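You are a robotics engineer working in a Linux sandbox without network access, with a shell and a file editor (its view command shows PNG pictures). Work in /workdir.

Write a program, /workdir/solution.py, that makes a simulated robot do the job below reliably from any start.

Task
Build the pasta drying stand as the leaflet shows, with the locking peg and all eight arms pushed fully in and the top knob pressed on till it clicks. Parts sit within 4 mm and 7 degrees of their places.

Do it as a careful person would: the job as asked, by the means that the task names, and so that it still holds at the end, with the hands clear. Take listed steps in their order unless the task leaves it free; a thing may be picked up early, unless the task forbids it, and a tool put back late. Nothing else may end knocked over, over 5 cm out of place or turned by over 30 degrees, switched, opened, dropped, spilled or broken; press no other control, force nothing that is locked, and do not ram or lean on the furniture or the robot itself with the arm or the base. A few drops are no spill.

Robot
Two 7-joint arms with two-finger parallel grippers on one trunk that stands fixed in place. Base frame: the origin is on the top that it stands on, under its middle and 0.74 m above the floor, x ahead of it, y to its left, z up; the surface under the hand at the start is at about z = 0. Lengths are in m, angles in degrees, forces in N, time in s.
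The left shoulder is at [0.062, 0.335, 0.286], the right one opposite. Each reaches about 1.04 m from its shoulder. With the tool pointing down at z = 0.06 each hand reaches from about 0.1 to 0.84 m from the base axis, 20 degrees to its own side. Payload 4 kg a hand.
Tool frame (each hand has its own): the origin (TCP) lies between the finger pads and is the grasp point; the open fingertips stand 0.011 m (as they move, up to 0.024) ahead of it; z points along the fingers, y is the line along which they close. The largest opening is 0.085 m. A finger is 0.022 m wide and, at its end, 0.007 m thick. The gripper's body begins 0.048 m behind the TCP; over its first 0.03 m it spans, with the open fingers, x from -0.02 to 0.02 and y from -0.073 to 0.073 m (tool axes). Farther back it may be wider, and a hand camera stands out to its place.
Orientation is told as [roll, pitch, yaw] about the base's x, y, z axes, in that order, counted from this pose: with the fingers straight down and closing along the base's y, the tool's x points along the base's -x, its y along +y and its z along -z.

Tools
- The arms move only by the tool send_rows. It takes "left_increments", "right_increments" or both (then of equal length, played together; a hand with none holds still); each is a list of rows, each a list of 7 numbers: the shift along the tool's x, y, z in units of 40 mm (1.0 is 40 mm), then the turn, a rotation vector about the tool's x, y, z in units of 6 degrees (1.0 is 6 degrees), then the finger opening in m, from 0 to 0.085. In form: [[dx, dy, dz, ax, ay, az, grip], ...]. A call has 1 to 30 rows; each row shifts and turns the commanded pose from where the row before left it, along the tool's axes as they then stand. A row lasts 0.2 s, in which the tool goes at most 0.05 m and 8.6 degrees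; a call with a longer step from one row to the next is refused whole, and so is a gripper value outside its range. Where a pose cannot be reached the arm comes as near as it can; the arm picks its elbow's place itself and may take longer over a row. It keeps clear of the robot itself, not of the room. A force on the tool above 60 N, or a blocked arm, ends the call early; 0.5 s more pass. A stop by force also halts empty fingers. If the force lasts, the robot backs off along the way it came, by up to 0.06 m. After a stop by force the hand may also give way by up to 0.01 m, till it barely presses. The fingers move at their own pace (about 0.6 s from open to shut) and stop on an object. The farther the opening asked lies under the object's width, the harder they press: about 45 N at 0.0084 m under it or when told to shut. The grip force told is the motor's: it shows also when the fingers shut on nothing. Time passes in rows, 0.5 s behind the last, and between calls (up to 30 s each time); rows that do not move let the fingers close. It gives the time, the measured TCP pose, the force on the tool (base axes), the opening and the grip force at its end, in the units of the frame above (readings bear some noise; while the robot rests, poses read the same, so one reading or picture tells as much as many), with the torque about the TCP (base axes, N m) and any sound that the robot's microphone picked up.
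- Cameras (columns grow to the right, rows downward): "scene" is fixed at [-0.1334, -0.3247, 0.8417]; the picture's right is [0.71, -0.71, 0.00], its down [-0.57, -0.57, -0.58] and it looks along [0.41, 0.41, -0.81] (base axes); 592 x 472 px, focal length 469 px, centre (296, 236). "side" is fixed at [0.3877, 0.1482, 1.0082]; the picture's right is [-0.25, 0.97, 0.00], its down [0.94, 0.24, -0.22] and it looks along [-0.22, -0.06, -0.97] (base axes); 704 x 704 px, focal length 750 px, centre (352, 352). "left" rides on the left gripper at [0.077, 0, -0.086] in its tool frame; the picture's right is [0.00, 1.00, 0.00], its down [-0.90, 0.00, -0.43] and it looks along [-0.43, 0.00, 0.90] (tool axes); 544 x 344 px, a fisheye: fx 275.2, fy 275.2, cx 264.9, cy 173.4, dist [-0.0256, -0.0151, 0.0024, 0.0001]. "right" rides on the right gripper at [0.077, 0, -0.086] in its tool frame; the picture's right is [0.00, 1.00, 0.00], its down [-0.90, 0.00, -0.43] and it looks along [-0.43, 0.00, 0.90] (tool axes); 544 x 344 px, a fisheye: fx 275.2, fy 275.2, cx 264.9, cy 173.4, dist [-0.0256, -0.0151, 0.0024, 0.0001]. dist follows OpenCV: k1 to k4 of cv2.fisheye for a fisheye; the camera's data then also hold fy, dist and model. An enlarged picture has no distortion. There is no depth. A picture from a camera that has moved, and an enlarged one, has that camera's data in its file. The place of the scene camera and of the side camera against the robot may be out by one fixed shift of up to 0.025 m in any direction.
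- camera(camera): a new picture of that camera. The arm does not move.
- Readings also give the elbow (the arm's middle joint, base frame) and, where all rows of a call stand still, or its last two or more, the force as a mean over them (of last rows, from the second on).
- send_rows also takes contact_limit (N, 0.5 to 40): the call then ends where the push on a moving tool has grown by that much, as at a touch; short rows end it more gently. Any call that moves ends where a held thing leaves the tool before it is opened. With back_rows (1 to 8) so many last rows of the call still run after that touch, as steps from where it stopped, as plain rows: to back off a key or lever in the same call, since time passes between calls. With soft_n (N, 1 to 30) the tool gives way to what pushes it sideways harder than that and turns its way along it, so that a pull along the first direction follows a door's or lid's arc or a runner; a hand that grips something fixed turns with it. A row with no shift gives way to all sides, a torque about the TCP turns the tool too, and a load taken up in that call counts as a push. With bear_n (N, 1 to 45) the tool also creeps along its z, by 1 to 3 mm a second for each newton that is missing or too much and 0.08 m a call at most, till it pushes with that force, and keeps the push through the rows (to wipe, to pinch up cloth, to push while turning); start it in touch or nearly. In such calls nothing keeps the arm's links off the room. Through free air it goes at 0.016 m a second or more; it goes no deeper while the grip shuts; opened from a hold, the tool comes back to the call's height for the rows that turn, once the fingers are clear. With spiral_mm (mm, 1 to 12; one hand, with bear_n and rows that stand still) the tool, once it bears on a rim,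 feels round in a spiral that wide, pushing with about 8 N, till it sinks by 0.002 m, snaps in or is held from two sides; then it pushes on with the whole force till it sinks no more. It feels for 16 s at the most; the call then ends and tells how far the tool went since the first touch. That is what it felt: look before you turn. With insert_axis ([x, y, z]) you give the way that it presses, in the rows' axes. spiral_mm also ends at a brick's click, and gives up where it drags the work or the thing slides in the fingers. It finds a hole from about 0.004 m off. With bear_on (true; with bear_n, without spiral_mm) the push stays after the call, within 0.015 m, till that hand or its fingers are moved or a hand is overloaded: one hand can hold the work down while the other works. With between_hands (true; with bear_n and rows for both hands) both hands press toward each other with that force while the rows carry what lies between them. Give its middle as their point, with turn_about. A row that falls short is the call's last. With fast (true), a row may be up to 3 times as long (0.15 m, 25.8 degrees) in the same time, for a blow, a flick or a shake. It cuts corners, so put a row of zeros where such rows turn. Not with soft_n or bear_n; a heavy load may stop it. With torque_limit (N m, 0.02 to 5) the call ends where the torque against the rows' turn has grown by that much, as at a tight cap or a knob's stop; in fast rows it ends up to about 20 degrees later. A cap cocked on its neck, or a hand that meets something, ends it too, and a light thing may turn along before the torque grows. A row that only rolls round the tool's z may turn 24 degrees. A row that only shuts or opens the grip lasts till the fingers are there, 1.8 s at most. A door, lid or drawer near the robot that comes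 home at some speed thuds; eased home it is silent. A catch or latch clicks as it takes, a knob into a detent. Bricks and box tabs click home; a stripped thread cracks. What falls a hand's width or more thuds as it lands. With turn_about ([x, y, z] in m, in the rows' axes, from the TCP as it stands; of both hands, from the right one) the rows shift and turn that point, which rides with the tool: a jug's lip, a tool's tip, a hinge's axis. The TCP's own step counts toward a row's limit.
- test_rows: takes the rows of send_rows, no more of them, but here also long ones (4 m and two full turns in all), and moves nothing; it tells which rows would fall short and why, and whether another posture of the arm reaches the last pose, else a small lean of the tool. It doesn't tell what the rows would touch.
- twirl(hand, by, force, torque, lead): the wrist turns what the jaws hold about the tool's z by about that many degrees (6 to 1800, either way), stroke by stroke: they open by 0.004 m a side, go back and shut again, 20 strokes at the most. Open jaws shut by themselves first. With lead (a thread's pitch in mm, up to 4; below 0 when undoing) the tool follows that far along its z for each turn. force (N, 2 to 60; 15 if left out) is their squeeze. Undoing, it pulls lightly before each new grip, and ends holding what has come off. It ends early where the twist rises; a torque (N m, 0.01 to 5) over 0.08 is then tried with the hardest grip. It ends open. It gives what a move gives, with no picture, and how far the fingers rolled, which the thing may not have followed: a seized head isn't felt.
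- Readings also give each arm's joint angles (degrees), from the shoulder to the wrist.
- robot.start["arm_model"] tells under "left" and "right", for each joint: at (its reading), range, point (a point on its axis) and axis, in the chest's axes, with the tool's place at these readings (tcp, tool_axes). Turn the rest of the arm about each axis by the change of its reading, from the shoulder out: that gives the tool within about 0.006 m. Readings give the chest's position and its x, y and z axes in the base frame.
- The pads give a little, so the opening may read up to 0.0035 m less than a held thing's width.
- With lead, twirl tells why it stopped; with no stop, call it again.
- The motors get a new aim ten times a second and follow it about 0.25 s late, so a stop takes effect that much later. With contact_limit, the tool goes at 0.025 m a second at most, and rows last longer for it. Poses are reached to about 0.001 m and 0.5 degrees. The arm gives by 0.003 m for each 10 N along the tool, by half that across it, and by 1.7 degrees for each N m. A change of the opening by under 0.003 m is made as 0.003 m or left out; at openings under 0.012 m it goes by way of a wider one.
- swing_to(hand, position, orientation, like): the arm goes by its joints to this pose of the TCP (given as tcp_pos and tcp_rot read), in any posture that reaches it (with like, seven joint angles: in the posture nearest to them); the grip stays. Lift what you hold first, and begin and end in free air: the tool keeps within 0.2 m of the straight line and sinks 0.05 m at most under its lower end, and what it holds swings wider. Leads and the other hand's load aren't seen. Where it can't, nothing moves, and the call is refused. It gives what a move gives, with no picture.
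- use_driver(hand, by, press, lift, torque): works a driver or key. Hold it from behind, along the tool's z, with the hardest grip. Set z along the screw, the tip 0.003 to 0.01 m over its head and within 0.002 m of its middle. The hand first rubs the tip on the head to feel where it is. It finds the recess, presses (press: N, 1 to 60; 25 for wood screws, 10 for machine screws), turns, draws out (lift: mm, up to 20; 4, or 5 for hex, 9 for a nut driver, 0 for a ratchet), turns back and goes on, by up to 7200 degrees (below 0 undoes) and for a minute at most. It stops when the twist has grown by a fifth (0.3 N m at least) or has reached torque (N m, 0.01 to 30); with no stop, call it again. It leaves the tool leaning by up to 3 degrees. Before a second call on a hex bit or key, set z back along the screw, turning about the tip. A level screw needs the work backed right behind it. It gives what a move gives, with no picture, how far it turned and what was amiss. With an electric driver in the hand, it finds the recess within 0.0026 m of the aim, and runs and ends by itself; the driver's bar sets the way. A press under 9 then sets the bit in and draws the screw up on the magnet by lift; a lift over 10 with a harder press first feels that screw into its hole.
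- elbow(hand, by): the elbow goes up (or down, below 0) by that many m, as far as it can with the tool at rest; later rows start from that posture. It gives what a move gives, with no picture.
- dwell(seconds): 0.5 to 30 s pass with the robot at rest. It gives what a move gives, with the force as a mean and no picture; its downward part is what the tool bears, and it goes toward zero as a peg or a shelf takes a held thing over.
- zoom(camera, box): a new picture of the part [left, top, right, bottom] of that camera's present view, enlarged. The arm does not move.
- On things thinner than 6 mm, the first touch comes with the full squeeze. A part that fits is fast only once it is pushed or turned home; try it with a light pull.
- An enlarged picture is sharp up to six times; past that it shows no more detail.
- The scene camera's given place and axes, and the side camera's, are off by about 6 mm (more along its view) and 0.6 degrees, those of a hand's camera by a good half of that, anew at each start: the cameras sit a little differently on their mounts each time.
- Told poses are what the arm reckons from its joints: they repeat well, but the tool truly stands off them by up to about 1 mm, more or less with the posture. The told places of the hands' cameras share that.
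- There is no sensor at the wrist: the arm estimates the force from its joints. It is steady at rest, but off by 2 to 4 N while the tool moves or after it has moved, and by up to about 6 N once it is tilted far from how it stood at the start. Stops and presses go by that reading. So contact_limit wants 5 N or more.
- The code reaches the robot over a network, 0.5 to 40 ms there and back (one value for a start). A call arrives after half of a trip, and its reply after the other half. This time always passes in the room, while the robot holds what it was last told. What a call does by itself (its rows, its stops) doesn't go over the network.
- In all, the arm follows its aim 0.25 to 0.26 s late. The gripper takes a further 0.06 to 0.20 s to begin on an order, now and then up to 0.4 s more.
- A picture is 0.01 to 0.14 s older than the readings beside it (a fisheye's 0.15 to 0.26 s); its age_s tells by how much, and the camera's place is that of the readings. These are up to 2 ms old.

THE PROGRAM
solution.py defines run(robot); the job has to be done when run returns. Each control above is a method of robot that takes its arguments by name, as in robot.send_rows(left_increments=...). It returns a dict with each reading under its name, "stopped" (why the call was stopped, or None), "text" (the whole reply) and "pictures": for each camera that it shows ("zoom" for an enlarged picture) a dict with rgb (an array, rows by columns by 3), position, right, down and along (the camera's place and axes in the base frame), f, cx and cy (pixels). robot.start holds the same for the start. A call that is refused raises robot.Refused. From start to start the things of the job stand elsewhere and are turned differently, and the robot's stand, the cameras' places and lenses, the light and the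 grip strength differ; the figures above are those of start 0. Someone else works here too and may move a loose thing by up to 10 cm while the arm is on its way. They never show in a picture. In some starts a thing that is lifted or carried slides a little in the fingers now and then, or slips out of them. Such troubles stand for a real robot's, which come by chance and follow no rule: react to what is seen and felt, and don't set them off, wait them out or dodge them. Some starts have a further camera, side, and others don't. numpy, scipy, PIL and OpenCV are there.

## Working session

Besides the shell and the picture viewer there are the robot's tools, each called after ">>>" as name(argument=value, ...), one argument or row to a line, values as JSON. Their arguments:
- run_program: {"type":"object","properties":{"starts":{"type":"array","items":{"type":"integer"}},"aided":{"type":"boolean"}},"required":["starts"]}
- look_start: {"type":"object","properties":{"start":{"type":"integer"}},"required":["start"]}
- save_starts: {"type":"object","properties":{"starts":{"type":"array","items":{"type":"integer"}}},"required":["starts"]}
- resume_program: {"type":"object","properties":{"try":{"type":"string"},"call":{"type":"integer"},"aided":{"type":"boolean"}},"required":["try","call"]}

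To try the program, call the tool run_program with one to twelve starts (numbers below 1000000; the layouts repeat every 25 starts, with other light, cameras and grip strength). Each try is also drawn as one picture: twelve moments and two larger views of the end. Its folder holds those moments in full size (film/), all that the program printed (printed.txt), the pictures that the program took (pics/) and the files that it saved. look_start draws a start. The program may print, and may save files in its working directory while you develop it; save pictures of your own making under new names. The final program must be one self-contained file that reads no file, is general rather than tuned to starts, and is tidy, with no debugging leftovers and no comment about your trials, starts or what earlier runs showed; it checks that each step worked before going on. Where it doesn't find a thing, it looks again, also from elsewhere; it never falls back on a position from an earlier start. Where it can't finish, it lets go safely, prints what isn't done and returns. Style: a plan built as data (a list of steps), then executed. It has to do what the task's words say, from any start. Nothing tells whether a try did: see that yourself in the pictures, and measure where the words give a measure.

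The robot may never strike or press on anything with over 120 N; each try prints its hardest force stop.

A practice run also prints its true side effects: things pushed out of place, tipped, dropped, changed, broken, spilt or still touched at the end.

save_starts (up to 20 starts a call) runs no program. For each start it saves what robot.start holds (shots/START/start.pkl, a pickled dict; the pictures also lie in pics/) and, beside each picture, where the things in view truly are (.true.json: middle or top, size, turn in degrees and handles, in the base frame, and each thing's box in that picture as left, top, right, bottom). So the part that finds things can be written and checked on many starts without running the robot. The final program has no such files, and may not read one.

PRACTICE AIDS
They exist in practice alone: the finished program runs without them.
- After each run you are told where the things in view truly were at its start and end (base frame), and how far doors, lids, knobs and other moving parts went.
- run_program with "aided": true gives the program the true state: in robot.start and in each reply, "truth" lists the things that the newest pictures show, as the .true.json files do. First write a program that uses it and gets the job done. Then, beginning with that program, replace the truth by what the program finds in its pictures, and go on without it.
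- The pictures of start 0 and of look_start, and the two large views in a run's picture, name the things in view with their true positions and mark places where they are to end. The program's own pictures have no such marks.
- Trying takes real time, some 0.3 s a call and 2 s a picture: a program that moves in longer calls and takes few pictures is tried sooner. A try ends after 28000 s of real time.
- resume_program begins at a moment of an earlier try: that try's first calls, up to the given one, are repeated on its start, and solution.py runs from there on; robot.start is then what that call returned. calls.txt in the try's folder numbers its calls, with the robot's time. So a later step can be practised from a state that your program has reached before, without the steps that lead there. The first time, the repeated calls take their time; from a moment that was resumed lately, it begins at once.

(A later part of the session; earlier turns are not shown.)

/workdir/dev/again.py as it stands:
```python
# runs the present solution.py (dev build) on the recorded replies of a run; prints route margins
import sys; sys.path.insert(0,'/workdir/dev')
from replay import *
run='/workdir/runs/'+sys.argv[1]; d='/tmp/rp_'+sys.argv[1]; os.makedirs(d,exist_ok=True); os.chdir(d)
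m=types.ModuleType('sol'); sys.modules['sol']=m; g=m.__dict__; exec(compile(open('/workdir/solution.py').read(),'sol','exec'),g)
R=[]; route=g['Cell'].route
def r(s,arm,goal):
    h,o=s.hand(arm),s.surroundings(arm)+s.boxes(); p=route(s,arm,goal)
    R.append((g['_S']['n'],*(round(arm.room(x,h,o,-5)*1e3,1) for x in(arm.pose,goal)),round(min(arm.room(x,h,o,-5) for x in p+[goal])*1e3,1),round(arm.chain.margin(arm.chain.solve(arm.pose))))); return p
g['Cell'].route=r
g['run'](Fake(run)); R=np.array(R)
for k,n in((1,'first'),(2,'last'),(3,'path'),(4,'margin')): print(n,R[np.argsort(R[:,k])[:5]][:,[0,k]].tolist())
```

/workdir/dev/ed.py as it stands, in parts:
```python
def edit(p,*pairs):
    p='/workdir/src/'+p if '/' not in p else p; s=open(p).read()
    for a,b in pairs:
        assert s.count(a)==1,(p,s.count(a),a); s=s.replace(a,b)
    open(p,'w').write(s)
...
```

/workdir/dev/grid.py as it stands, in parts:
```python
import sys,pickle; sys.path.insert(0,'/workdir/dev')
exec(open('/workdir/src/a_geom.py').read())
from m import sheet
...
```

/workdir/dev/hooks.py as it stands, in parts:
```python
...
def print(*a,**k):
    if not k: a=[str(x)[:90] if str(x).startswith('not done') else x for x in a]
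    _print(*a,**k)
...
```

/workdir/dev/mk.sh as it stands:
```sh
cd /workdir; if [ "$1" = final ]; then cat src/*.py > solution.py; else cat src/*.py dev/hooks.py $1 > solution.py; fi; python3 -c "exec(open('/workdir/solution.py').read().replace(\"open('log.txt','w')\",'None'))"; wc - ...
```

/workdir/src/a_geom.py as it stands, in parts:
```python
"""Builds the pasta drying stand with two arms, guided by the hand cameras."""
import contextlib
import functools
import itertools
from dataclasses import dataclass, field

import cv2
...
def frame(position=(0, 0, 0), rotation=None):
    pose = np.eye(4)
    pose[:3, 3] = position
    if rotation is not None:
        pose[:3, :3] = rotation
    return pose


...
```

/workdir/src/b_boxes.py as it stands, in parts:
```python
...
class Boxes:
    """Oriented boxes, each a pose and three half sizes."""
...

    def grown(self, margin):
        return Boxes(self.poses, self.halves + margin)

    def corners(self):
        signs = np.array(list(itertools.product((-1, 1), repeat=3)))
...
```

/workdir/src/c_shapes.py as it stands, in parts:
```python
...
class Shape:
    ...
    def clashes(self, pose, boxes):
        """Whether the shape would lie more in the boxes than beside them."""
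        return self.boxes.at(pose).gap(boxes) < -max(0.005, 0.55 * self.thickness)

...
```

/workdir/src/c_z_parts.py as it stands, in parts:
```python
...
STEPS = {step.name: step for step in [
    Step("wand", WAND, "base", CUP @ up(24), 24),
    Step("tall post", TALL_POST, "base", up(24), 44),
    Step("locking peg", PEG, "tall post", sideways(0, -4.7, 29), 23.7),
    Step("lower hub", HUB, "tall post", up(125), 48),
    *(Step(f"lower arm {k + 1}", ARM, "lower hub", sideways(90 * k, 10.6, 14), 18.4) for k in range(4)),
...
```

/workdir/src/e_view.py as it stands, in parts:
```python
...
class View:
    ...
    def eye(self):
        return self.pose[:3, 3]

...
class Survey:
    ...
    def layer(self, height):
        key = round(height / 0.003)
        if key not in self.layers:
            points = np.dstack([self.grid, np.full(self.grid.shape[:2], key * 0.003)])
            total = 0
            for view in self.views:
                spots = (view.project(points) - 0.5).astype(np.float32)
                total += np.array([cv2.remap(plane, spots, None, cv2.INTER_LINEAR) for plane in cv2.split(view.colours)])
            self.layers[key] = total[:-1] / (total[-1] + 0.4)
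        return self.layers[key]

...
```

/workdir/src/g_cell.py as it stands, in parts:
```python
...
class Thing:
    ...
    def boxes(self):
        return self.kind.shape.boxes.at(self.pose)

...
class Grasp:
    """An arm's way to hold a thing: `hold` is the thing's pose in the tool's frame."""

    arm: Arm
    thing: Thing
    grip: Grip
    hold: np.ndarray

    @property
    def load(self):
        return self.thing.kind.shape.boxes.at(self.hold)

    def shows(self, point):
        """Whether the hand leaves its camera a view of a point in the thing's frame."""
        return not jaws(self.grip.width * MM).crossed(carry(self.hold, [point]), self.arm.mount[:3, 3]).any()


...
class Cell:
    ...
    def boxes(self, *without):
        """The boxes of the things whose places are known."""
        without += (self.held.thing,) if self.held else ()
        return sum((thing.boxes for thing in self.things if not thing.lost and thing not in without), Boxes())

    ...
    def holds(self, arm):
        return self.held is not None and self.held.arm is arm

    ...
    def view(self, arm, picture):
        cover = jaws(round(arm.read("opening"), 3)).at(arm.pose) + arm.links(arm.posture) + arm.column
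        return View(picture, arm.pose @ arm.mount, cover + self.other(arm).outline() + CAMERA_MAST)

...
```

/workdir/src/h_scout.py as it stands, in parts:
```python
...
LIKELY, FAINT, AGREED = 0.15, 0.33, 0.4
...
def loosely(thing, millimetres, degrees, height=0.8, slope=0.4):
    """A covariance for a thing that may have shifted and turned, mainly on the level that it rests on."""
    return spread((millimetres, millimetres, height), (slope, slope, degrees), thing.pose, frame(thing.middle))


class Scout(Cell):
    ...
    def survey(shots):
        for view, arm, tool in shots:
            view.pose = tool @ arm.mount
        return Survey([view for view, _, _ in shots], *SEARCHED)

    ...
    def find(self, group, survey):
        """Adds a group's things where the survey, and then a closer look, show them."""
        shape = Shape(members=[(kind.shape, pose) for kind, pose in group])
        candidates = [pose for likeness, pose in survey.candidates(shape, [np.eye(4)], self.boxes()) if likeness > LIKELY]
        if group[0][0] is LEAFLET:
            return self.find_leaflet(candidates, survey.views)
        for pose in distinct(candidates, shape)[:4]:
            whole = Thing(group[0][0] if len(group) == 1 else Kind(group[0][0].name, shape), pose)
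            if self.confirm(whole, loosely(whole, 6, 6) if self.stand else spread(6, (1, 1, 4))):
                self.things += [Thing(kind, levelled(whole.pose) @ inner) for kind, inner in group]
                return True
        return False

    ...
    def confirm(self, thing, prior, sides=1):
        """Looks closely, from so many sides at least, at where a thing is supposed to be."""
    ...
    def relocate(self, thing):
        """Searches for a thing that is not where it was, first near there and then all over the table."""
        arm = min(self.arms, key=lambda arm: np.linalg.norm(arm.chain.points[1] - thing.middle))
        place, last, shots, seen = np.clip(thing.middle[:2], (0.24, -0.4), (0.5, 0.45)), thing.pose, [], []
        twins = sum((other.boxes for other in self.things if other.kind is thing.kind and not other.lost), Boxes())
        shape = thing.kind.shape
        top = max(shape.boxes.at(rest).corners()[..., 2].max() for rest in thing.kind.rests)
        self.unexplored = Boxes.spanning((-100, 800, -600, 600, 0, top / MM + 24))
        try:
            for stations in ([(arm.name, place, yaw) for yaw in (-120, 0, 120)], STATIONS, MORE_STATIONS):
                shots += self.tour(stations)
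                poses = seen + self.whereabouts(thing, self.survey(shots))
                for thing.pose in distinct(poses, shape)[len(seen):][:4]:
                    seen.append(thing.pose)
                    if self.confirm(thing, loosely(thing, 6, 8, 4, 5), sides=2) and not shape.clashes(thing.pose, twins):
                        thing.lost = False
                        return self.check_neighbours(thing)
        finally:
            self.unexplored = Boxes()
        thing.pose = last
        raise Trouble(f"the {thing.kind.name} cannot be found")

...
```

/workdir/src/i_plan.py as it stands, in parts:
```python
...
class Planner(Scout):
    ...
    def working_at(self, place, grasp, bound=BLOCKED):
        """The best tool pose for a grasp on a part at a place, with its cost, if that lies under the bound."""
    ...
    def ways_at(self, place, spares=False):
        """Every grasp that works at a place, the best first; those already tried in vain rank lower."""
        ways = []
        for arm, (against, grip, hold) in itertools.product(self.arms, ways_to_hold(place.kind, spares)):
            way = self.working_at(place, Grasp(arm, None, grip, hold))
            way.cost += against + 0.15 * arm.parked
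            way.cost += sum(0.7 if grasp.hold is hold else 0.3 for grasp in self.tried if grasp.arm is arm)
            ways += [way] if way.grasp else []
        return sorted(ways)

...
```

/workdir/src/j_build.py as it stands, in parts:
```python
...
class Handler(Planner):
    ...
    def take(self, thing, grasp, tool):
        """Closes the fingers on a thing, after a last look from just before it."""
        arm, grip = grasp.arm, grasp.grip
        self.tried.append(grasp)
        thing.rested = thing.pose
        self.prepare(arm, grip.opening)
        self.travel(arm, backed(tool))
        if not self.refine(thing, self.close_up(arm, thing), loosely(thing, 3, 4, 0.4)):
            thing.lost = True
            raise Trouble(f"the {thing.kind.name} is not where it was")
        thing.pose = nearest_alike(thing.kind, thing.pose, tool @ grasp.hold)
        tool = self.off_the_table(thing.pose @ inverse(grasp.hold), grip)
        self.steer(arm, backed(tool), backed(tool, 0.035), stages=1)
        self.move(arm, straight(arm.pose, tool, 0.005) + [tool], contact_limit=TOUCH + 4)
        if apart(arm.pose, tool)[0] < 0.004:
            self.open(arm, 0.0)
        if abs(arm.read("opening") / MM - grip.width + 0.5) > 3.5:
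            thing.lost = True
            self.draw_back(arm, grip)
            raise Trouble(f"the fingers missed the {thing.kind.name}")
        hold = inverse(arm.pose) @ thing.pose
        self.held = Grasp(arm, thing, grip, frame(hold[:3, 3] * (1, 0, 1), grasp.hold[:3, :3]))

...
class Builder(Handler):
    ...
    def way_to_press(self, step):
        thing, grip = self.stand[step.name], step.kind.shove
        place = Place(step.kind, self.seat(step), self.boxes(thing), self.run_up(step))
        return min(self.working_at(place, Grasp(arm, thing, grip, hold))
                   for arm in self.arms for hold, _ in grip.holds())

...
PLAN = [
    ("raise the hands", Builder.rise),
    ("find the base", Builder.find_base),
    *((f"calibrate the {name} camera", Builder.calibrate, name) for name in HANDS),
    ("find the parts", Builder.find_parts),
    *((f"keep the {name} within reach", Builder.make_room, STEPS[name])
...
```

```bash
cd /workdir/dev && cat > /tmp/e1.py <<'EOF'
from ed import edit
edit('b_boxes.py', ('''    def grown(self, margin):
        return Boxes(self.poses, self.halves + margin)

''', ''))
edit('e_view.py', ('''                total += np.array([cv2.remap(plane, spots, None, cv2.INTER_LINEAR) for plane in cv2.split(view.colours)])
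''', '''                planes = cv2.split(view.colours)
                total += np.array([cv2.remap(plane, spots, None, cv2.INTER_LINEAR) for plane in planes])
'''))
edit('h_scout.py', ('''        candidates = [pose for likeness, pose in survey.candidates(shape, [np.eye(4)], self.boxes()) if likeness > LIKELY]
''', '''        rated = survey.candidates(shape, [np.eye(4)], self.boxes())
        candidates = [pose for likeness, pose in rated if likeness > LIKELY]
'''), ('''                    if self.confirm(thing, loosely(thing, 6, 8, 4, 5), sides=2) and not shape.clashes(thing.pose, twins):
''', '''                    confirmed = self.confirm(thing, loosely(thing, 6, 8, 4, 5), sides=2)
                    if confirmed and not shape.clashes(thing.pose, twins):
'''))
edit('a_geom.py', ('"""Builds the pasta drying stand with two arms, guided by the hand cameras."""', '''"""Builds the pasta drying stand with two arms, guided by the hand cameras.

STEPS tells which part goes where, in the leaflet's order, and PLAN lists all the tasks that run() carries out.
The parts are found by their colours and measured by fitting their edges to enlarged pictures. Each one is
measured again in the fingers and in its place; one that slips or has been moved is sought and taken anew.
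"""'''))
edit('g_cell.py', ('''    """An arm's way to hold a thing: `hold` is the thing's pose in the tool's frame."""

    arm: Arm
    thing: Thing
    grip: Grip
    hold: np.ndarray
''', '''    """An arm's way to hold a part: `hold` is the part's pose in the tool's frame, and `thing` what is held so."""

    arm: Arm
    grip: Grip
    hold: np.ndarray
    thing: Thing = None
'''))
edit('i_plan.py', ('Grasp(arm, None, grip, hold)', 'Grasp(arm, grip, hold)'))
edit('j_build.py', ('Grasp(arm, thing, grip, frame(hold[:3, 3] * (1, 0, 1), grasp.hold[:3, :3]))', 'Grasp(arm, grip, frame(hold[:3, 3] * (1, 0, 1), grasp.hold[:3, :3]), thing)'),
 ('''        return min(self.working_at(place, Grasp(arm, thing, grip, hold))
                   for arm in self.arms for hold, _ in grip.holds())''', '''        return min(self.working_at(place, Grasp(arm, grip, hold)) for arm in self.arms for hold, _ in grip.holds())'''))
EOF
PYTHONPATH=. python3 /tmp/e1.py && cd .. && grep -n "Grasp(" src/*.py dev/hooks.py && awk 'length>120 {print FILENAME":"FNR": "length}' src/*.py; sh dev/mk.sh && timeout 550 python3 dev/again.py 027_start6 2>&1 | tail -8
```

```text
src/i_plan.py:93:            way = self.working_at(place, Grasp(arm, grip, hold))
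src/j_build.py:77:        self.held = Grasp(arm, grip, frame(hold[:3, 3] * (1, 0, 1), grasp.hold[:3, :3]), thing)
src/j_build.py:297:        return min(self.working_at(place, Grasp(arm, grip, hold)) for arm in self.arms for hold, _ in grip.holds())
2104 solution.py
fit the upper hub: the hub is not where it was
the stand is built
calls 588 real 86 cpu 88
first [[511.0, 5.6], [105.0, 10.7], [176.0, 11.5], [298.0, 11.6], [326.0, 12.4]]
last [[456.0, 1.4], [292.0, 5.1], [264.0, 6.7], [320.0, 7.9], [274.0, 9.7]]
path [[456.0, 1.4], [292.0, 5.1], [264.0, 6.7], [320.0, 7.9], [274.0, 9.7]]
margin [[55.0, 6.0], [36.0, 9.0], [371.0, 10.0], [348.0, 12.0], [352.0, 12.0]]
```

```bash
cd /workdir && sh dev/mk.sh final && python3 -m pyflakes solution.py 2>/dev/null; python3 -c "import solution; print(len(solution.PLAN))"; awk 'length>120' solution.py | wc -l; grep -n "open(\|pickle\|truth" solution.py
```

```text
1986 solution.py
34
0
1124:    def open(self, arm, opening):
1139:        self.open(arm, opening)
1658:            self.open(arm, 0.0)
1715:        self.open(arm, grip.opening)
1931:            self.open(arm, WIDE)
```

>>> run_program(
  starts=[25,28],
)

```text
start 25: the program ran to its end; ended at 1136 s after 647 calls; force stops 0; side effects: none; picture: runs/032_start25/film.png
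truly, at the start (base frame, m): marble base middle [0.302, 0.207, 0.034], turned -83.0 degrees; tall post middle [0.442, 0.336, 0.087], turned -87.0 degrees; locking peg middle [0.212, -0.236, 0.021], turned -174.0 degrees; square hub middle [0.158, 0.294, 0.014], turned -104.0 degrees; drying arm middle [0.183, 0.018, 0.021], turned -174.0 degrees; drying arm middle [0.186, -0.014, 0.021], turned -174.0 degrees; drying arm middle [0.189, -0.046, 0.021], turned -174.0 degrees; drying arm middle [0.193, -0.077, 0.021], turned -174.0 degrees; square hub middle [0.137, 0.417, 0.014], turned -102.0 degrees; drying arm middle [0.196, -0.109, 0.021], turned -174.0 degrees; drying arm middle [0.199, -0.141, 0.021], turned -174.0 degrees; drying arm middle [0.203, -0.173, 0.021], turned -174.0 degrees; drying arm middle [0.206, -0.205, 0.021], turned -174.0 degrees; short post middle [0.261, 0.349, 0.043], turned -68.0 degrees; noodle wand middle [0.42, 0.434, 0.062], turned -99.0 degrees; top knob middle [0.35, 0.348, 0.014], turned -73.0 degrees
truly, at the end (base frame, m): marble base middle [0.302, 0.207, 0.034], turned -83.0 degrees; tall post middle [0.301, 0.207, 0.111], turned 97.0 degrees; locking peg middle [0.305, 0.159, 0.05], turned -85.0 degrees; square hub middle [0.301, 0.206, 0.163], turned 97.0 degrees; drying arm middle [0.312, 0.126, 0.159], turned -83.0 degrees; drying arm middle [0.382, 0.217, 0.161], turned 8.0 degrees; drying arm middle [0.293, 0.287, 0.159], turned 95.0 degrees; drying arm middle [0.22, 0.195, 0.161], turned -172.0 degrees; square hub middle [0.302, 0.206, 0.237], turned 52.0 degrees; drying arm middle [0.366, 0.156, 0.234], turned -38.0 degrees; drying arm middle [0.354, 0.269, 0.234], turned 50.0 degrees; drying arm middle [0.236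, 0.256, 0.234], turned 143.0 degrees; drying arm middle [0.252, 0.142, 0.233], turned -128.0 degrees; short post middle [0.302, 0.206, 0.22], turned -173.0 degrees; noodle wand middle [0.256, 0.254, 0.08], turned -83.0 degrees; top knob middle [0.302, 0.206, 0.265], turned -112.0 degrees
fit the upper hub: the hub slipped out of the fingers
the stand is built

start 28: the program ran to its end; ended at 1066 s after 479 calls; force stops 0; side effects: none; picture: runs/032_start28/film.png
truly, at the start (base frame, m): marble base middle [0.278, 0.102, 0.034], turned -81.0 degrees; tall post middle [0.424, 0.235, 0.087], turned -112.0 degrees; locking peg middle [0.216, -0.373, 0.021], turned -175.0 degrees; square hub middle [0.104, 0.165, 0.014], turned -86.0 degrees; drying arm middle [0.192, -0.118, 0.021], turned -175.0 degrees; drying arm middle [0.195, -0.15, 0.021], turned -175.0 degrees; drying arm middle [0.198, -0.182, 0.021], turned -175.0 degrees; drying arm middle [0.2, -0.214, 0.021], turned -175.0 degrees; square hub middle [0.191, 0.249, 0.014], turned -112.0 degrees; drying arm middle [0.203, -0.246, 0.021], turned -175.0 degrees; drying arm middle [0.206, -0.277, 0.021], turned -175.0 degrees; drying arm middle [0.208, -0.309, 0.021], turned -175.0 degrees; drying arm middle [0.211, -0.341, 0.021], turned -175.0 degrees; short post middle [0.248, 0.353, 0.043], turned -124.0 degrees; noodle wand middle [0.349, 0.36, 0.062], turned -84.0 degrees; top knob middle [0.292, 0.255, 0.014], turned -62.0 degrees
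truly, at the end (base frame, m): marble base middle [0.278, 0.102, 0.034], turned -81.0 degrees; tall post middle [0.278, 0.102, 0.111], turned -80.0 degrees; locking peg middle [0.285, 0.055, 0.05], turned -82.0 degrees; square hub middle [0.084, 0.092, 0.014], turned -120.0 degrees; drying arm middle [0.291, 0.021, 0.159], turned -80.0 degrees; drying arm middle [0.357, 0.115, 0.16], turned 10.0 degrees; drying arm middle [0.264, 0.181, 0.161], turned 100.0 degrees; drying arm middle [0.197, 0.088, 0.161], turned -171.0 degrees; square hub middle [0.277, 0.101, 0.163], turned -80.0 degrees; drying arm middle [0.203, -0.246, 0.021], turned -175.0 degrees; drying arm middle [0.206, -0.277, 0.021], turned -175.0 degrees; drying arm middle [0.208, -0.309, 0.021], turned -175.0 degrees; drying arm middle [0.211, -0.341, 0.021], turned -175.0 degrees; short post middle [0.278, 0.102, 0.22], turned 99.0 degrees; noodle wand middle [0.23, 0.147, 0.08], turned -141.0 degrees; top knob middle [0.292, 0.255, 0.014], turned -62.0 degrees
fit the upper hub: the fingers missed the hub
fit the upper hub: the right arm has no clear way
fit the upper hub: the right arm has no clear way
fit the upper hub: the right arm has no clear way
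fit the upper hub: the right arm has no clear way
fit the upper hub: the right arm has no clear way
not done: fit the upper hub; fit the upper arm 1; fit the upper arm 2; fit the upper arm 3; fit the upper arm 4; fit the top knob; check the locking peg; check the lower arm 1; check the lower arm 2; check the lower arm 3; check the lower arm 4; check the upper arm 1; check the upper arm 2; check the upper arm 3; check the upper arm 4; take the hands away
```

```bash
cd /workdir && ls runs/032_start28 runs/032_start28/film | head -40; tail -60 runs/032_start28/calls.txt | cut -c1-260; ls runs/032_start28/pics | tail -12
```

```text
runs/032_start28:
calls.txt
film
film.png
pics
printed.txt
solution.py

runs/032_start28/film:
00_0s.png
01_40s.png
02_90s.png
03_126s.png
04_172s.png
05_244s.png
06_316s.png
07_447s.png
08_559s.png
09_700s.png
10_985s.png
11_1066s.png
420 840.2 s swing_to
421 842.5 s send_rows
422 842.5 s zoom
423 847.5 s send_rows
424 847.5 s zoom
425 852.6 s send_rows
426 854.5 s send_rows
427 858.2 s send_rows
428 864.7 s send_rows
429 865.7 s send_rows
430 872.2 s send_rows
431 874.0 s send_rows
432 875.7 s send_rows
433 877.7 s send_rows
434 884.4 s send_rows
435 886.3 s send_rows
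436 886.4 s camera
437 893.0 s send_rows
438 895.4 s send_rows
439 895.4 s camera
440 900.2 s send_rows
441 900.2 s camera
442 915.5 s swing_to
443 917.8 s send_rows
444 917.8 s zoom
445 924.8 s send_rows
446 928.3 s send_rows
447 928.3 s zoom
448 933.0 s send_rows
449 940.9 s send_rows
450 943.1 s send_rows
451 947.9 s swing_to
452 948.9 s send_rows
453 949.7 s send_rows
454 973.0 s send_rows
455 978.9 s send_rows
456 985.5 s send_rows
457 986.4 s send_rows
458 992.9 s send_rows
459 994.7 s send_rows
460 996.4 s send_rows
461 998.6 s send_rows
462 1005.5 s send_rows
463 1011.3 s send_rows
464 1017.1 s send_rows
465 1017.1 s camera
466 1023.8 s send_rows
467 1026.3 s send_rows
468 1026.3 s camera
469 1031.0 s send_rows
470 1031.0 s camera
471 1045.8 s send_rows
472 1045.9 s zoom
473 1048.0 s send_rows
474 1052.2 s swing_to
475 1053.8 s send_rows
476 1053.8 s zoom
477 1057.1 s send_rows
478 1063.7 s send_rows
479 1065.5 s send_rows
493_zoom.json
493_zoom.png
513_left.json
513_left.png
516_left.json
516_left.png
518_left.json
518_left.png
521_zoom.json
521_zoom.png
525_zoom.json
525_zoom.png
```

View /workdir/runs/032_start28/film.png

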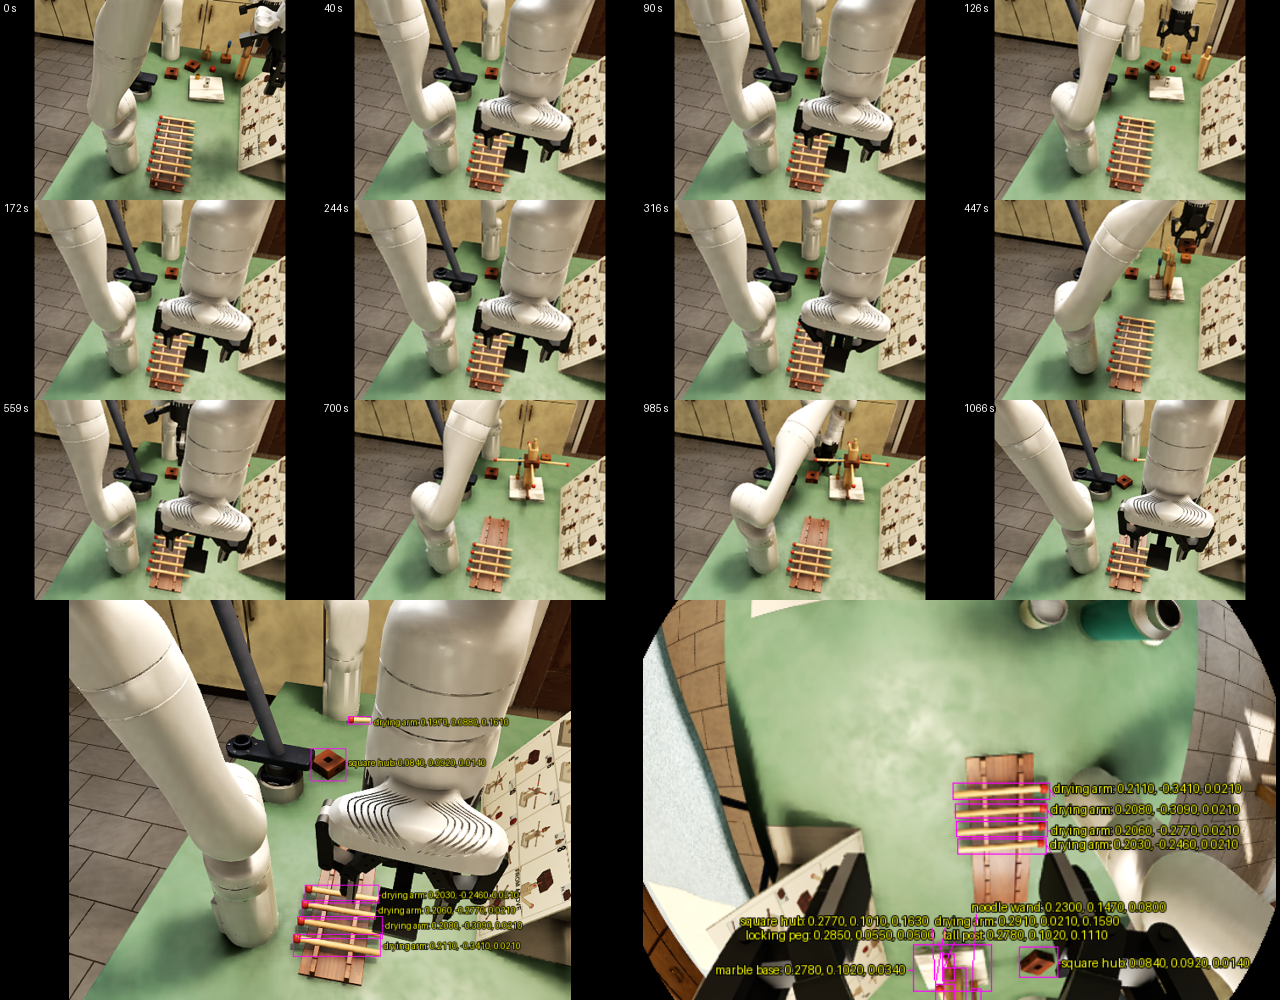

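```bash
cd /workdir && cat dev/hooks.py; sed -n 395,422p runs/032_start28/calls.txt; ls runs/032_start28/pics | grep png | tail -22
```

```text
# ================= development hooks
import pickle,time as _time,traceback
np.set_printoptions(precision=2,suppress=True,linewidth=200)
_KN={'marble base':'marble base','tall post':'tall post','short post':'short post','square hub':'hub','top knob':'top knob','noodle wand':'noodle wand','drying arm':'drying arm','locking peg':'locking peg'}
_T0=_time.time(); _LOG=open('log.txt','w'); _S=dict(n=0,truth=[],t=0,cell=None,m=0)
def log(*a): print('[%d %.0fs]'%(_S['n'],_S['t']),*a,file=_LOG,flush=True)
class _Robot:
    def __init__(s,r): s._r=r; s.start=r.start; s.Refused=r.Refused; s._rec=open('replies.pkl','wb'); pickle.dump(s._slim(r.start),s._rec)
    def _slim(s,d):
        d=dict(d); d['pictures']={k:dict(p,rgb=cv2.imencode('.png',p['rgb'])[1]) for k,p in (d.get('pictures') or {}).items()}; return d
    def __getattr__(s,name):
        def call(**kw):
            _S['n']+=1
            if _time.time()-_T0>_S.get('limit',3000): log('TIME LIMIT'); print('DEV TIME LIMIT'); raise SystemExit
            try: r=getattr(s._r,name)(**kw)
            except s.Refused as e: log('REFUSED',name,e); pickle.dump((name,kw,str(e)),s._rec); raise
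            pickle.dump((name,kw,s._slim(r)),s._rec); s._rec.flush()
            _S['t']=r.get('time_s',_S['t'])
            if r.get('truth'): _S['truth']=r['truth']
            nk={k:r[k] for k in set(r)-_S.setdefault('keys',set(r)|{'stopped','truth'}) if 'allow a turn' not in k and 'mean force' not in k and not k.startswith('stopped')}
            if name=='send_rows' and nk: log('NEW KEYS',nk)
            extra=[x for x in r['text'].split('\n') if x.strip() and not x.startswith(('left_','right_','chest','time_s','left joints','right joints'))] if name not in('zoom','camera') else []
            h='left' if 'left_increments' in kw or kw.get('hand')=='left' else 'right'
            if extra or name=='swing_to' or 'contact_limit' in kw or 'bear_n' in kw: log('   ',name,h,{k:v for k,v in kw.items() if k in('contact_limit','bear_n')},r.get(h+'_tcp_pos'),'F',r.get(h+'_wrist_force'),'op',r.get(h+'_opening'),' '.join(extra)[:260])
            return r
        return call
_measure=measure
def measure(views,shape,pose,prior,cover=Boxes()):
    out=_measure(views,shape,pose,prior,cover); d=to_twist(inverse(pose)@out[0]); c=carry(out[0],shape.middle)
    name=next((k.name for k in globals().values() if isinstance(k,Kind) and k.shape is shape),'group%d'%len(shape.solids))
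    tr=[t for t in _S['truth'] if _KN.get(t['name'])==name]; e=''
    if tr: t=min(tr,key=lambda t:np.linalg.norm(c-t['centre'])); e='err %s tilt %s'%(((c-t['centre'])*1e3).round(1),t['tilt'])
    log('  measure',name,len(views),'sup %.2f'%out[2],'d',(d[:3]*1e3).round(1),np.degrees(d[3:]).round(1),'sd',(np.sqrt(np.diag(out[1])[:3])*1e3).round(1),e)
    return out
def _trace(cls,name,show=lambda s,a,r:''):
    f=getattr(cls,name,None)
    if f is None: return
    def g(s,*a,**k):
        t=_time.process_time(); _S['cell']=s
        r=f(s,*a,**k)
        log(name,show(s,a,r),'cpu %.1f'%(_time.process_time()-t)); return r
    setattr(cls,name,g)
_trace(Scout,'calibrate',lambda s,a,r:(a[0],(lambda m:(m[:3]*1e3,np.degrees(m[3:])))(to_twist(inverse(s.arms[HANDS.index(a[0])].lens.pose)@s.arms[HANDS.index(a[0])].mount)),s.stand['base'].pose[:3,3]*1e3,round(heading(s.stand['base'].pose),1)))
_trace(Scout,'find',lambda s,a,r:(a[0][-1][0].name,r,s.things[-1].middle*1e3 if r else '',round(heading(s.things[-1].pose)) if r else ''))
_T=Trouble.__init__
def _tinit(s,*a): Exception.__init__(s,*a); log('TROUBLE',*a)
Trouble.__init__=_tinit
Slip.__init__=_tinit
_print=print
def print(*a,**k):
    if not k: a=[str(x)[:90] if str(x).startswith('not done') else x for x in a]
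    _print(*a,**k)
_trace(Scout,'find_cross_hole',lambda s,a,r:(r,round(heading(a[1].pose))))
_trace(Builder,'plan',lambda s,a,r:(a[0].name,(r[0].middle*1e3).round(),r[1].grasp and (r[1].grasp.arm.name,'grip',(a[0].kind.grips+a[0].kind.spares).index(r[1].grasp.grip),'tilt %.0f'%tilt(r[1].tool),'cost %.1f'%r[1].cost),None if r[2] is None else r[2][:3,3]))
_trace(Builder,'rake',lambda s,a,r:a[0].middle*1e3)
for _n in('set_down','relocate','press','find_stand'): _trace(Builder,_n,lambda s,a,r:(getattr(a[0],'name','') if a else '',r if isinstance(r,(bool,np.bool_)) else ''))
def _true_out(s,step,thing):
    c=thing.middle; tr=[t for t in _S['truth'] if _KN.get(t['name'])==thing.kind.name]; host=s.stand[step.host]; th=[t for t in _S['truth'] if _KN.get(t['name'])==host.kind.name]
    if not tr or not th: return '?'
    t=min(tr,key=lambda t:np.linalg.norm(c-t['centre'])); h=min(th,key=lambda t:np.linalg.norm(host.middle-t['centre'])); seat=s.seat(step)
    return '%.1f'%((np.array(t['centre'])-h['centre']-(carry(seat,thing.kind.shape.middle)-host.middle))@seat[:3,2]*1e3)
_trace(Builder,'sunk',lambda s,a,r:('%.1f of %.1f'%(r*1e3,a[0].depth),'true out',_true_out(s,a[0],s.held.thing)))
_trace(Builder,'look_over',lambda s,a,r:(a[0].name,s.offset(a[0],s.stand[a[0].name])*1e3,'true out',_true_out(s,a[0],s.stand[a[0].name]),'yaw %.1f'%heading(inverse(s.stand['base'].pose)@s.stand[a[0].host if a[0].level else a[0].name].pose)))
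_KINDS=[k for k in list(globals().values()) if isinstance(k,Kind)]
def _save(b,name):
    st=dict(b.robot.start); st['pictures']={k:dict(p,rgb=p['rgb'].shape) for k,p in st['pictures'].items() if k in HANDS}; st.pop('truth',0); st.pop('text',0)
    d=dict(start=st,n=_S['n'],task=name,mounts=[a.mount for a in b.arms],openings=[a.opening for a in b.arms],readings={k:v for k,v in b.readings.items() if k not in('pictures','truth')},
      things=[(t.kind.name,t.pose,t.lost,t.meant and t.meant.name,t.step and t.step.name) for t in b.things])
    pickle.dump(d,open('state_%03d_%s.pkl'%(_S['n'],name.replace(' the ',' ').replace(' ','_')),'wb'))
def _load(robot,d):
    st=d['start']; st['pictures']={k:dict(p,rgb=np.zeros(p['rgb'],np.uint8)) for k,p in st['pictures'].items()}; robot.start=st
    b=Builder(robot); b.readings.update(d['readings']); b.unexplored=Boxes(); _S['n']=d['n']
    for a,m,o in zip(b.arms,d['mounts'],d['openings']): a.mount,a.opening=m,o
    b.things=[Thing(next(k for k in _KINDS if k.name==n),p,l,STEPS.get(m),STEPS.get(s)) for n,p,l,m,s in d['things']]
    b.fixtures+=BEHIND_LEAFLET.at(shift(next(t for t in b.things if t.kind is LEAFLET).pose[0,3]))
    b.stand={'base':b.things[0],**{n:t for n in STEPS for t in b.things if t.step is STEPS[n]}}
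    return b
_carry_out=carry_out
def carry_out(b,task,*a):
    _S['cell']=b
    if task.startswith(('fit','check','keep the top')): _save(b,task)
    log('=====',task)
    if task.replace(' the ',' ')==_S.get('stop'): raise SystemExit
    return _carry_out(b,task,*a)
_run=run
def run(robot):
    t=_time.time(); r=_Robot(robot)
    if 'STATE' in globals():
        d=pickle.loads(STATE); b=_load(r,d); globals()['Builder']=lambda robot:b
        del PLAN[:[p[0] for p in PLAN].index(_S.get('from',d.get('task')))]; _S.get('patch',lambda b:0)(b)
    try: _run(r)
    except SystemExit: pass
    except BaseException: log(traceback.format_exc()); print(traceback.format_exc()[-300:])
    print('calls',_S['n'],'real %.0f cpu %.0f'%(_time.time()-t,_time.process_time()))
# deliberate drops, to test the recovery
_follow=Arm.follow
def _dropping(arm,poses,**o):
    c=_S['cell']; D=_S.get('drops',{}); task=_S.get('task','')
    if c is None or not c.holds(arm) or task not in D or o: _S['mv']=0; return _follow(arm,poses,**o)
    _S['mv']=_S.get('mv',0)+1; k,f=D[task]
    if _S['mv']<k: return _follow(arm,poses,**o)
    del D[task]; i=int(f*(len(poses)-1))+1; _follow(arm,poses[:i]); log('DROP',task,(k,f),c.held.thing.kind.name,(carry(arm.pose@c.held.hold,c.held.thing.kind.shape.middle)*1e3).round())
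    arm.opening=min(.085,c.held.grip.width*MM+.006); _follow(arm,(straight(arm.pose,poses[min(i+1,len(poses)-1)],.02)*1+[None]*0)[:3]); _follow(arm,[arm.pose]*2); arm.opening=0.0; _follow(arm,[arm.pose]*4)
    log('  TRUTH',[(t['centre'],t['yaw'],t['tilt'],t['foot_top_z']) for t in _S['truth'] if _KN.get(t['name'])==c.held.thing.kind.name and not any(np.linalg.norm(o.middle-t['centre'])<.005 for o in c.things if o is not c.held.thing)])
Arm.follow=_dropping
_carry_out2=carry_out
def carry_out(b,task,*a):
    _S['task']=task
    if 'pdrop' in _S and 'drops' not in _S:
        g=np.random.default_rng(int(abs(b.things[0].pose[0,3])*1e6)) if b.things else None
        if g: _S['drops']={p[0]:(int(g.choice([1,2,2,2,3])),round(float(g.random()),2)) for p in PLAN if p[0].startswith('fit') and g.random()<_S['pdrop'](p[0])}; log('DROPS',_S['drops'])
    ok=_carry_out2(b,task,*a)
    if not ok and task.startswith('fit') and 'drops' in _S and any(w in task for w in(' arm','wand','knob','peg')) and not b.held:
        log('SKIPPED',task); print('DEV SKIP',task); b.things=[t for t in b.things if not t.lost]; PLAN[:]=[p for p in PLAN if p[0]!=task.replace('fit','check') or p[0]==task]; return True
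    return ok
_trace(Scout,'whereabouts',lambda s,a,r:[(carry(p,a[0].kind.shape.middle)*1e3).round().tolist() for p in distinct(r,a[0].kind.shape)[:5]])
395 735.3 s camera
396 741.9 s send_rows
397 744.5 s send_rows
398 744.5 s camera
399 749.1 s send_rows
400 749.1 s camera
401 763.0 s send_rows
402 763.0 s zoom
403 767.9 s send_rows
404 767.9 s zoom
405 788.2 s send_rows
406 792.2 s send_rows
407 798.2 s send_rows
408 801.3 s send_rows
409 803.1 s send_rows
410 805.0 s send_rows
411 813.0 s send_rows
412 814.9 s send_rows
413 815.0 s camera
414 821.6 s send_rows
415 824.0 s send_rows
416 824.0 s camera
417 828.8 s send_rows
418 828.8 s camera
419 837.4 s send_rows
420 840.2 s swing_to
421 842.5 s send_rows
422 842.5 s zoom
419_zoom.png
424_zoom.png
437_left.png
441_left.png
443_left.png
445_zoom.png
447_zoom.png
457_left.png
460_left.png
462_left.png
467_zoom.png
469_zoom.png
482_left.png
485_left.png
487_left.png
490_zoom.png
493_zoom.png
513_left.png
516_left.png
518_left.png
521_zoom.png
525_zoom.png
```

```bash
cd /workdir && sh dev/mk.sh && sed -n 370,396p runs/032_start28/calls.txt
```

```text
2104 solution.py
370 679.7 s send_rows
371 680.6 s send_rows
372 681.5 s send_rows
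373 683.3 s send_rows
374 685.6 s send_rows
375 687.2 s send_rows
376 688.9 s send_rows
377 689.0 s zoom
378 689.1 s zoom
379 692.0 s send_rows
380 700.3 s send_rows
381 705.9 s send_rows
382 705.9 s zoom
383 707.5 s send_rows
384 709.7 s send_rows
385 711.4 s send_rows
386 713.9 s send_rows
387 717.6 s swing_to
388 718.6 s send_rows
389 720.6 s send_rows
390 727.2 s send_rows
391 730.1 s send_rows
392 730.9 s send_rows
393 734.3 s swing_to
394 735.2 s send_rows
395 735.3 s camera
396 741.9 s send_rows
```

>>> run_program(
  starts=[28,29],
  aided=true,
)

```text
start 28: the program ran to its end; ended at 746 s after 380 calls; force stops 0; side effects: none; picture: runs/033_start28/film.png
truly, at the start (base frame, m): marble base middle [0.278, 0.102, 0.034], turned -81.0 degrees; tall post middle [0.424, 0.235, 0.087], turned -112.0 degrees; locking peg middle [0.216, -0.373, 0.021], turned -175.0 degrees; square hub middle [0.104, 0.165, 0.014], turned -86.0 degrees; drying arm middle [0.192, -0.118, 0.021], turned -175.0 degrees; drying arm middle [0.195, -0.15, 0.021], turned -175.0 degrees; drying arm middle [0.198, -0.182, 0.021], turned -175.0 degrees; drying arm middle [0.2, -0.214, 0.021], turned -175.0 degrees; square hub middle [0.191, 0.249, 0.014], turned -112.0 degrees; drying arm middle [0.203, -0.246, 0.021], turned -175.0 degrees; drying arm middle [0.206, -0.277, 0.021], turned -175.0 degrees; drying arm middle [0.208, -0.309, 0.021], turned -175.0 degrees; drying arm middle [0.211, -0.341, 0.021], turned -175.0 degrees; short post middle [0.248, 0.353, 0.043], turned -124.0 degrees; noodle wand middle [0.349, 0.36, 0.062], turned -84.0 degrees; top knob middle [0.292, 0.255, 0.014], turned -62.0 degrees
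truly, at the end (base frame, m): marble base middle [0.278, 0.102, 0.034], turned -81.0 degrees; tall post middle [0.278, 0.102, 0.111], turned -81.0 degrees; locking peg middle [0.286, 0.055, 0.05], turned -80.0 degrees; square hub middle [0.104, 0.165, 0.014], turned -86.0 degrees; drying arm middle [0.292, 0.022, 0.16], turned -80.0 degrees; drying arm middle [0.358, 0.115, 0.16], turned 9.0 degrees; drying arm middle [0.265, 0.182, 0.161], turned 99.0 degrees; drying arm middle [0.198, 0.09, 0.161], turned -172.0 degrees; square hub middle [0.278, 0.102, 0.163], turned 9.0 degrees; drying arm middle [0.203, -0.245, 0.021], turned -175.0 degrees; drying arm middle [0.206, -0.277, 0.021], turned -175.0 degrees; drying arm middle [0.208, -0.309, 0.021], turned -175.0 degrees; drying arm middle [0.211, -0.341, 0.021], turned -175.0 degrees; short post middle [0.278, 0.102, 0.22], turned -172.0 degrees; noodle wand middle [0.23, 0.147, 0.08], turned -96.0 degrees; top knob middle [0.292, 0.255, 0.014], turned -62.0 degrees
fit the upper hub: no camera can get a view of the short post
fit the upper hub: the right arm has no clear way
fit the upper hub: the right arm has no clear way
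fit the upper hub: the right arm has no clear way
fit the upper hub: the right arm has no clear way
fit the upper hub: the right arm has no clear way
not done: fit the upper hub; fit the upper arm 1; fit the upper arm 2; fit the upper arm 3
calls 380 real 982 cpu 107

start 29: the program ran to its end; ended at 1055 s after 593 calls; force stops 0; side effects: none; picture: runs/033_start29/film.png
truly, at the start (base frame, m): marble base middle [0.281, 0.08, 0.034], turned -70.0 degrees; tall post middle [0.33, 0.25, 0.087], turned -69.0 degrees; locking peg middle [0.194, -0.436, 0.021], turned 152.0 degrees; square hub middle [0.172, 0.231, 0.014], turned -84.0 degrees; drying arm middle [0.313, -0.21, 0.021], turned 152.0 degrees; drying arm middle [0.298, -0.238, 0.021], turned 152.0 degrees; drying arm middle [0.283, -0.266, 0.021], turned 152.0 degrees; drying arm middle [0.268, -0.294, 0.021], turned 152.0 degrees; square hub middle [0.069, 0.213, 0.014], turned -80.0 degrees; drying arm middle [0.252, -0.322, 0.021], turned 152.0 degrees; drying arm middle [0.237, -0.351, 0.021], turned 152.0 degrees; drying arm middle [0.222, -0.379, 0.021], turned 152.0 degrees; drying arm middle [0.207, -0.407, 0.021], turned 152.0 degrees; short post middle [0.276, 0.359, 0.043], turned -55.0 degrees; noodle wand middle [0.395, 0.319, 0.062], turned -99.0 degrees; top knob middle [0.259, 0.263, 0.014], turned -84.0 degrees
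truly, at the end (base frame, m): marble base middle [0.281, 0.08, 0.034], turned -70.0 degrees; tall post middle [0.282, 0.08, 0.111], turned 111.0 degrees; locking peg middle [0.297, 0.035, 0.05], turned -71.0 degrees; square hub middle [0.282, 0.08, 0.163], turned 21.0 degrees; drying arm middle [0.312, 0.004, 0.161], turned -68.0 degrees; drying arm middle [0.358, 0.108, 0.16], turned 20.0 degrees; drying arm middle [0.252, 0.155, 0.161], turned 111.0 degrees; drying arm middle [0.206, 0.051, 0.161], turned -159.0 degrees; square hub middle [0.282, 0.08, 0.237], turned -25.0 degrees; drying arm middle [0.356, 0.046, 0.235], turned -25.0 degrees; drying arm middle [0.316, 0.154, 0.235], turned 65.0 degrees; drying arm middle [0.209, 0.115, 0.234], turned 154.0 degrees; drying arm middle [0.248, 0.006, 0.234], turned -115.0 degrees; short post middle [0.282, 0.08, 0.22], turned -159.0 degrees; noodle wand middle [0.226, 0.115, 0.08], turned -100.0 degrees; top knob middle [0.282, 0.08, 0.265], turned 131.0 degrees
the stand is built
calls 593 real 1396 cpu 97
```

```bash
cd /workdir && grep -n -A200 "===== keep the top knob" runs/033_start28/log.txt | grep -E "=====|plan|TROUBLE|set_down" | head -20; grep -n -A80 "===== fit the upper hub" runs/033_start28/log.txt | cut -c1-230
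```

```text
58:[79 201s] ===== keep the top knob within reach
59-[79 201s] plan ('top knob', array([292., 255.,  14.]), ('left', 'grip', 1, 'tilt 30', 'cost 3.3'), None) cpu 3.8
60-[79 201s] ===== keep the upper hub within reach
61-[79 201s] plan ('upper hub', array([104., 164.,  14.]), ('right', 'grip', 0, 'tilt 0', 'cost 0.6'), None) cpu 1.5
62-[79 201s] ===== keep the short post within reach
63-[79 201s] plan ('short post', array([247., 353.,  43.]), ('right', 'grip', 0, 'tilt 15', 'cost 1.0'), None) cpu 0.7
64-[79 201s] ===== keep the lower hub within reach
65-[79 201s] plan ('lower hub', array([191., 249.,  14.]), ('right', 'grip', 0, 'tilt 0', 'cost 0.4'), None) cpu 0.9
66-[79 201s] ===== fit the wand
67-[79 201s] plan ('wand', array([349., 360.,  62.]), ('left', 'grip', 0, 'tilt 15', 'cost 0.8'), None) cpu 2.0
89-[118 257s] ===== fit the tall post
90-[118 257s] plan ('tall post', array([424., 235.,  86.]), ('left', 'grip', 0, 'tilt 0', 'cost 0.2'), None) cpu 0.6
104-[142 291s] ===== fit the locking peg
105-[142 291s] plan ('locking peg', array([ 214., -373.,   20.]), ('right', 'grip', 2, 'tilt 25', 'cost 9.3'), array([ 0.4 , -0.05,  0.  ])) cpu 14.9
112-[160 347s] set_down ('', '') cpu 0.6
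113-[160 347s] plan ('locking peg', array([350., -48.,   6.]), ('left', 'grip', 1, 'tilt 3', 'cost 1.7'), None) cpu 1.2
131-[192 404s] ===== fit the lower hub
132-[192 404s] plan ('lower hub', array([191., 249.,  14.]), ('right', 'grip', 0, 'tilt 0', 'cost 0.4'), None) cpu 0.8
146-[220 456s] ===== fit the lower arm 1
147-[220 456s] plan ('lower arm 1', array([ 193., -118.,   20.]), ('left', 'grip', 0, 'tilt 0', 'cost 0.8'), None) cpu 1.6
237:[366 683s] ===== fit the upper hub
238-[366 683s] plan ('upper hub', array([104., 164.,  14.]), ('right', 'grip', 0, 'tilt 0', 'cost 0.5'), None) cpu 1.3
239-[369 691s]   measure hub 1 sup 0.68 d [-0.3  1.   0.2] [ 0.1 -0.   0.1] sd [0.4 0.4 0.3] err [-0.1  0.3  0.2] tilt 0
240-[371 695s]     send_rows right {'contact_limit': 12.0} [0.104, 0.1646, 0.028] F [-0.8, 1.0, -1.7] op 0.0781 
241-[373 698s] TROUBLE the right arm has no clear way
242-[373 698s] TROUBLE the right arm has no clear way
243-[373 698s] TROUBLE the right arm has no clear way
244-[373 698s] TROUBLE the right arm has no clear way
245-[373 698s] TROUBLE the right arm has no clear way
246-[373 698s] TROUBLE the right arm has no clear way
247-[373 698s] TROUBLE no camera can get a view of the short post
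248-[373 698s] TROUBLE the right arm has no clear way
249-[373 698s] TROUBLE the right arm has no clear way
250-[373 698s] TROUBLE the right arm has no clear way
251-[373 698s] TROUBLE the right arm has no clear way
252-[373 698s] TROUBLE the right arm has no clear way
253-[373 698s] TROUBLE the right arm has no clear way
254-[374 730s]     send_rows right {'contact_limit': 8.0} [0.1043, 0.1649, 0.0283] F [0.0, 0.2, 0.3] op 0.058 
255-[376 733s] TROUBLE the right arm has no clear way
256-[376 733s] TROUBLE the right arm has no clear way
257-[379 741s]     swing_to left {} [0.2503, 0.5197, 0.3601] F [0.1, -0.1, 1.0] op 0.0191 
258-[380 746s]     swing_to right {} [0.28, -0.45, 0.36] F [1.0, 2.7, 0.0] op 0.0785 
```

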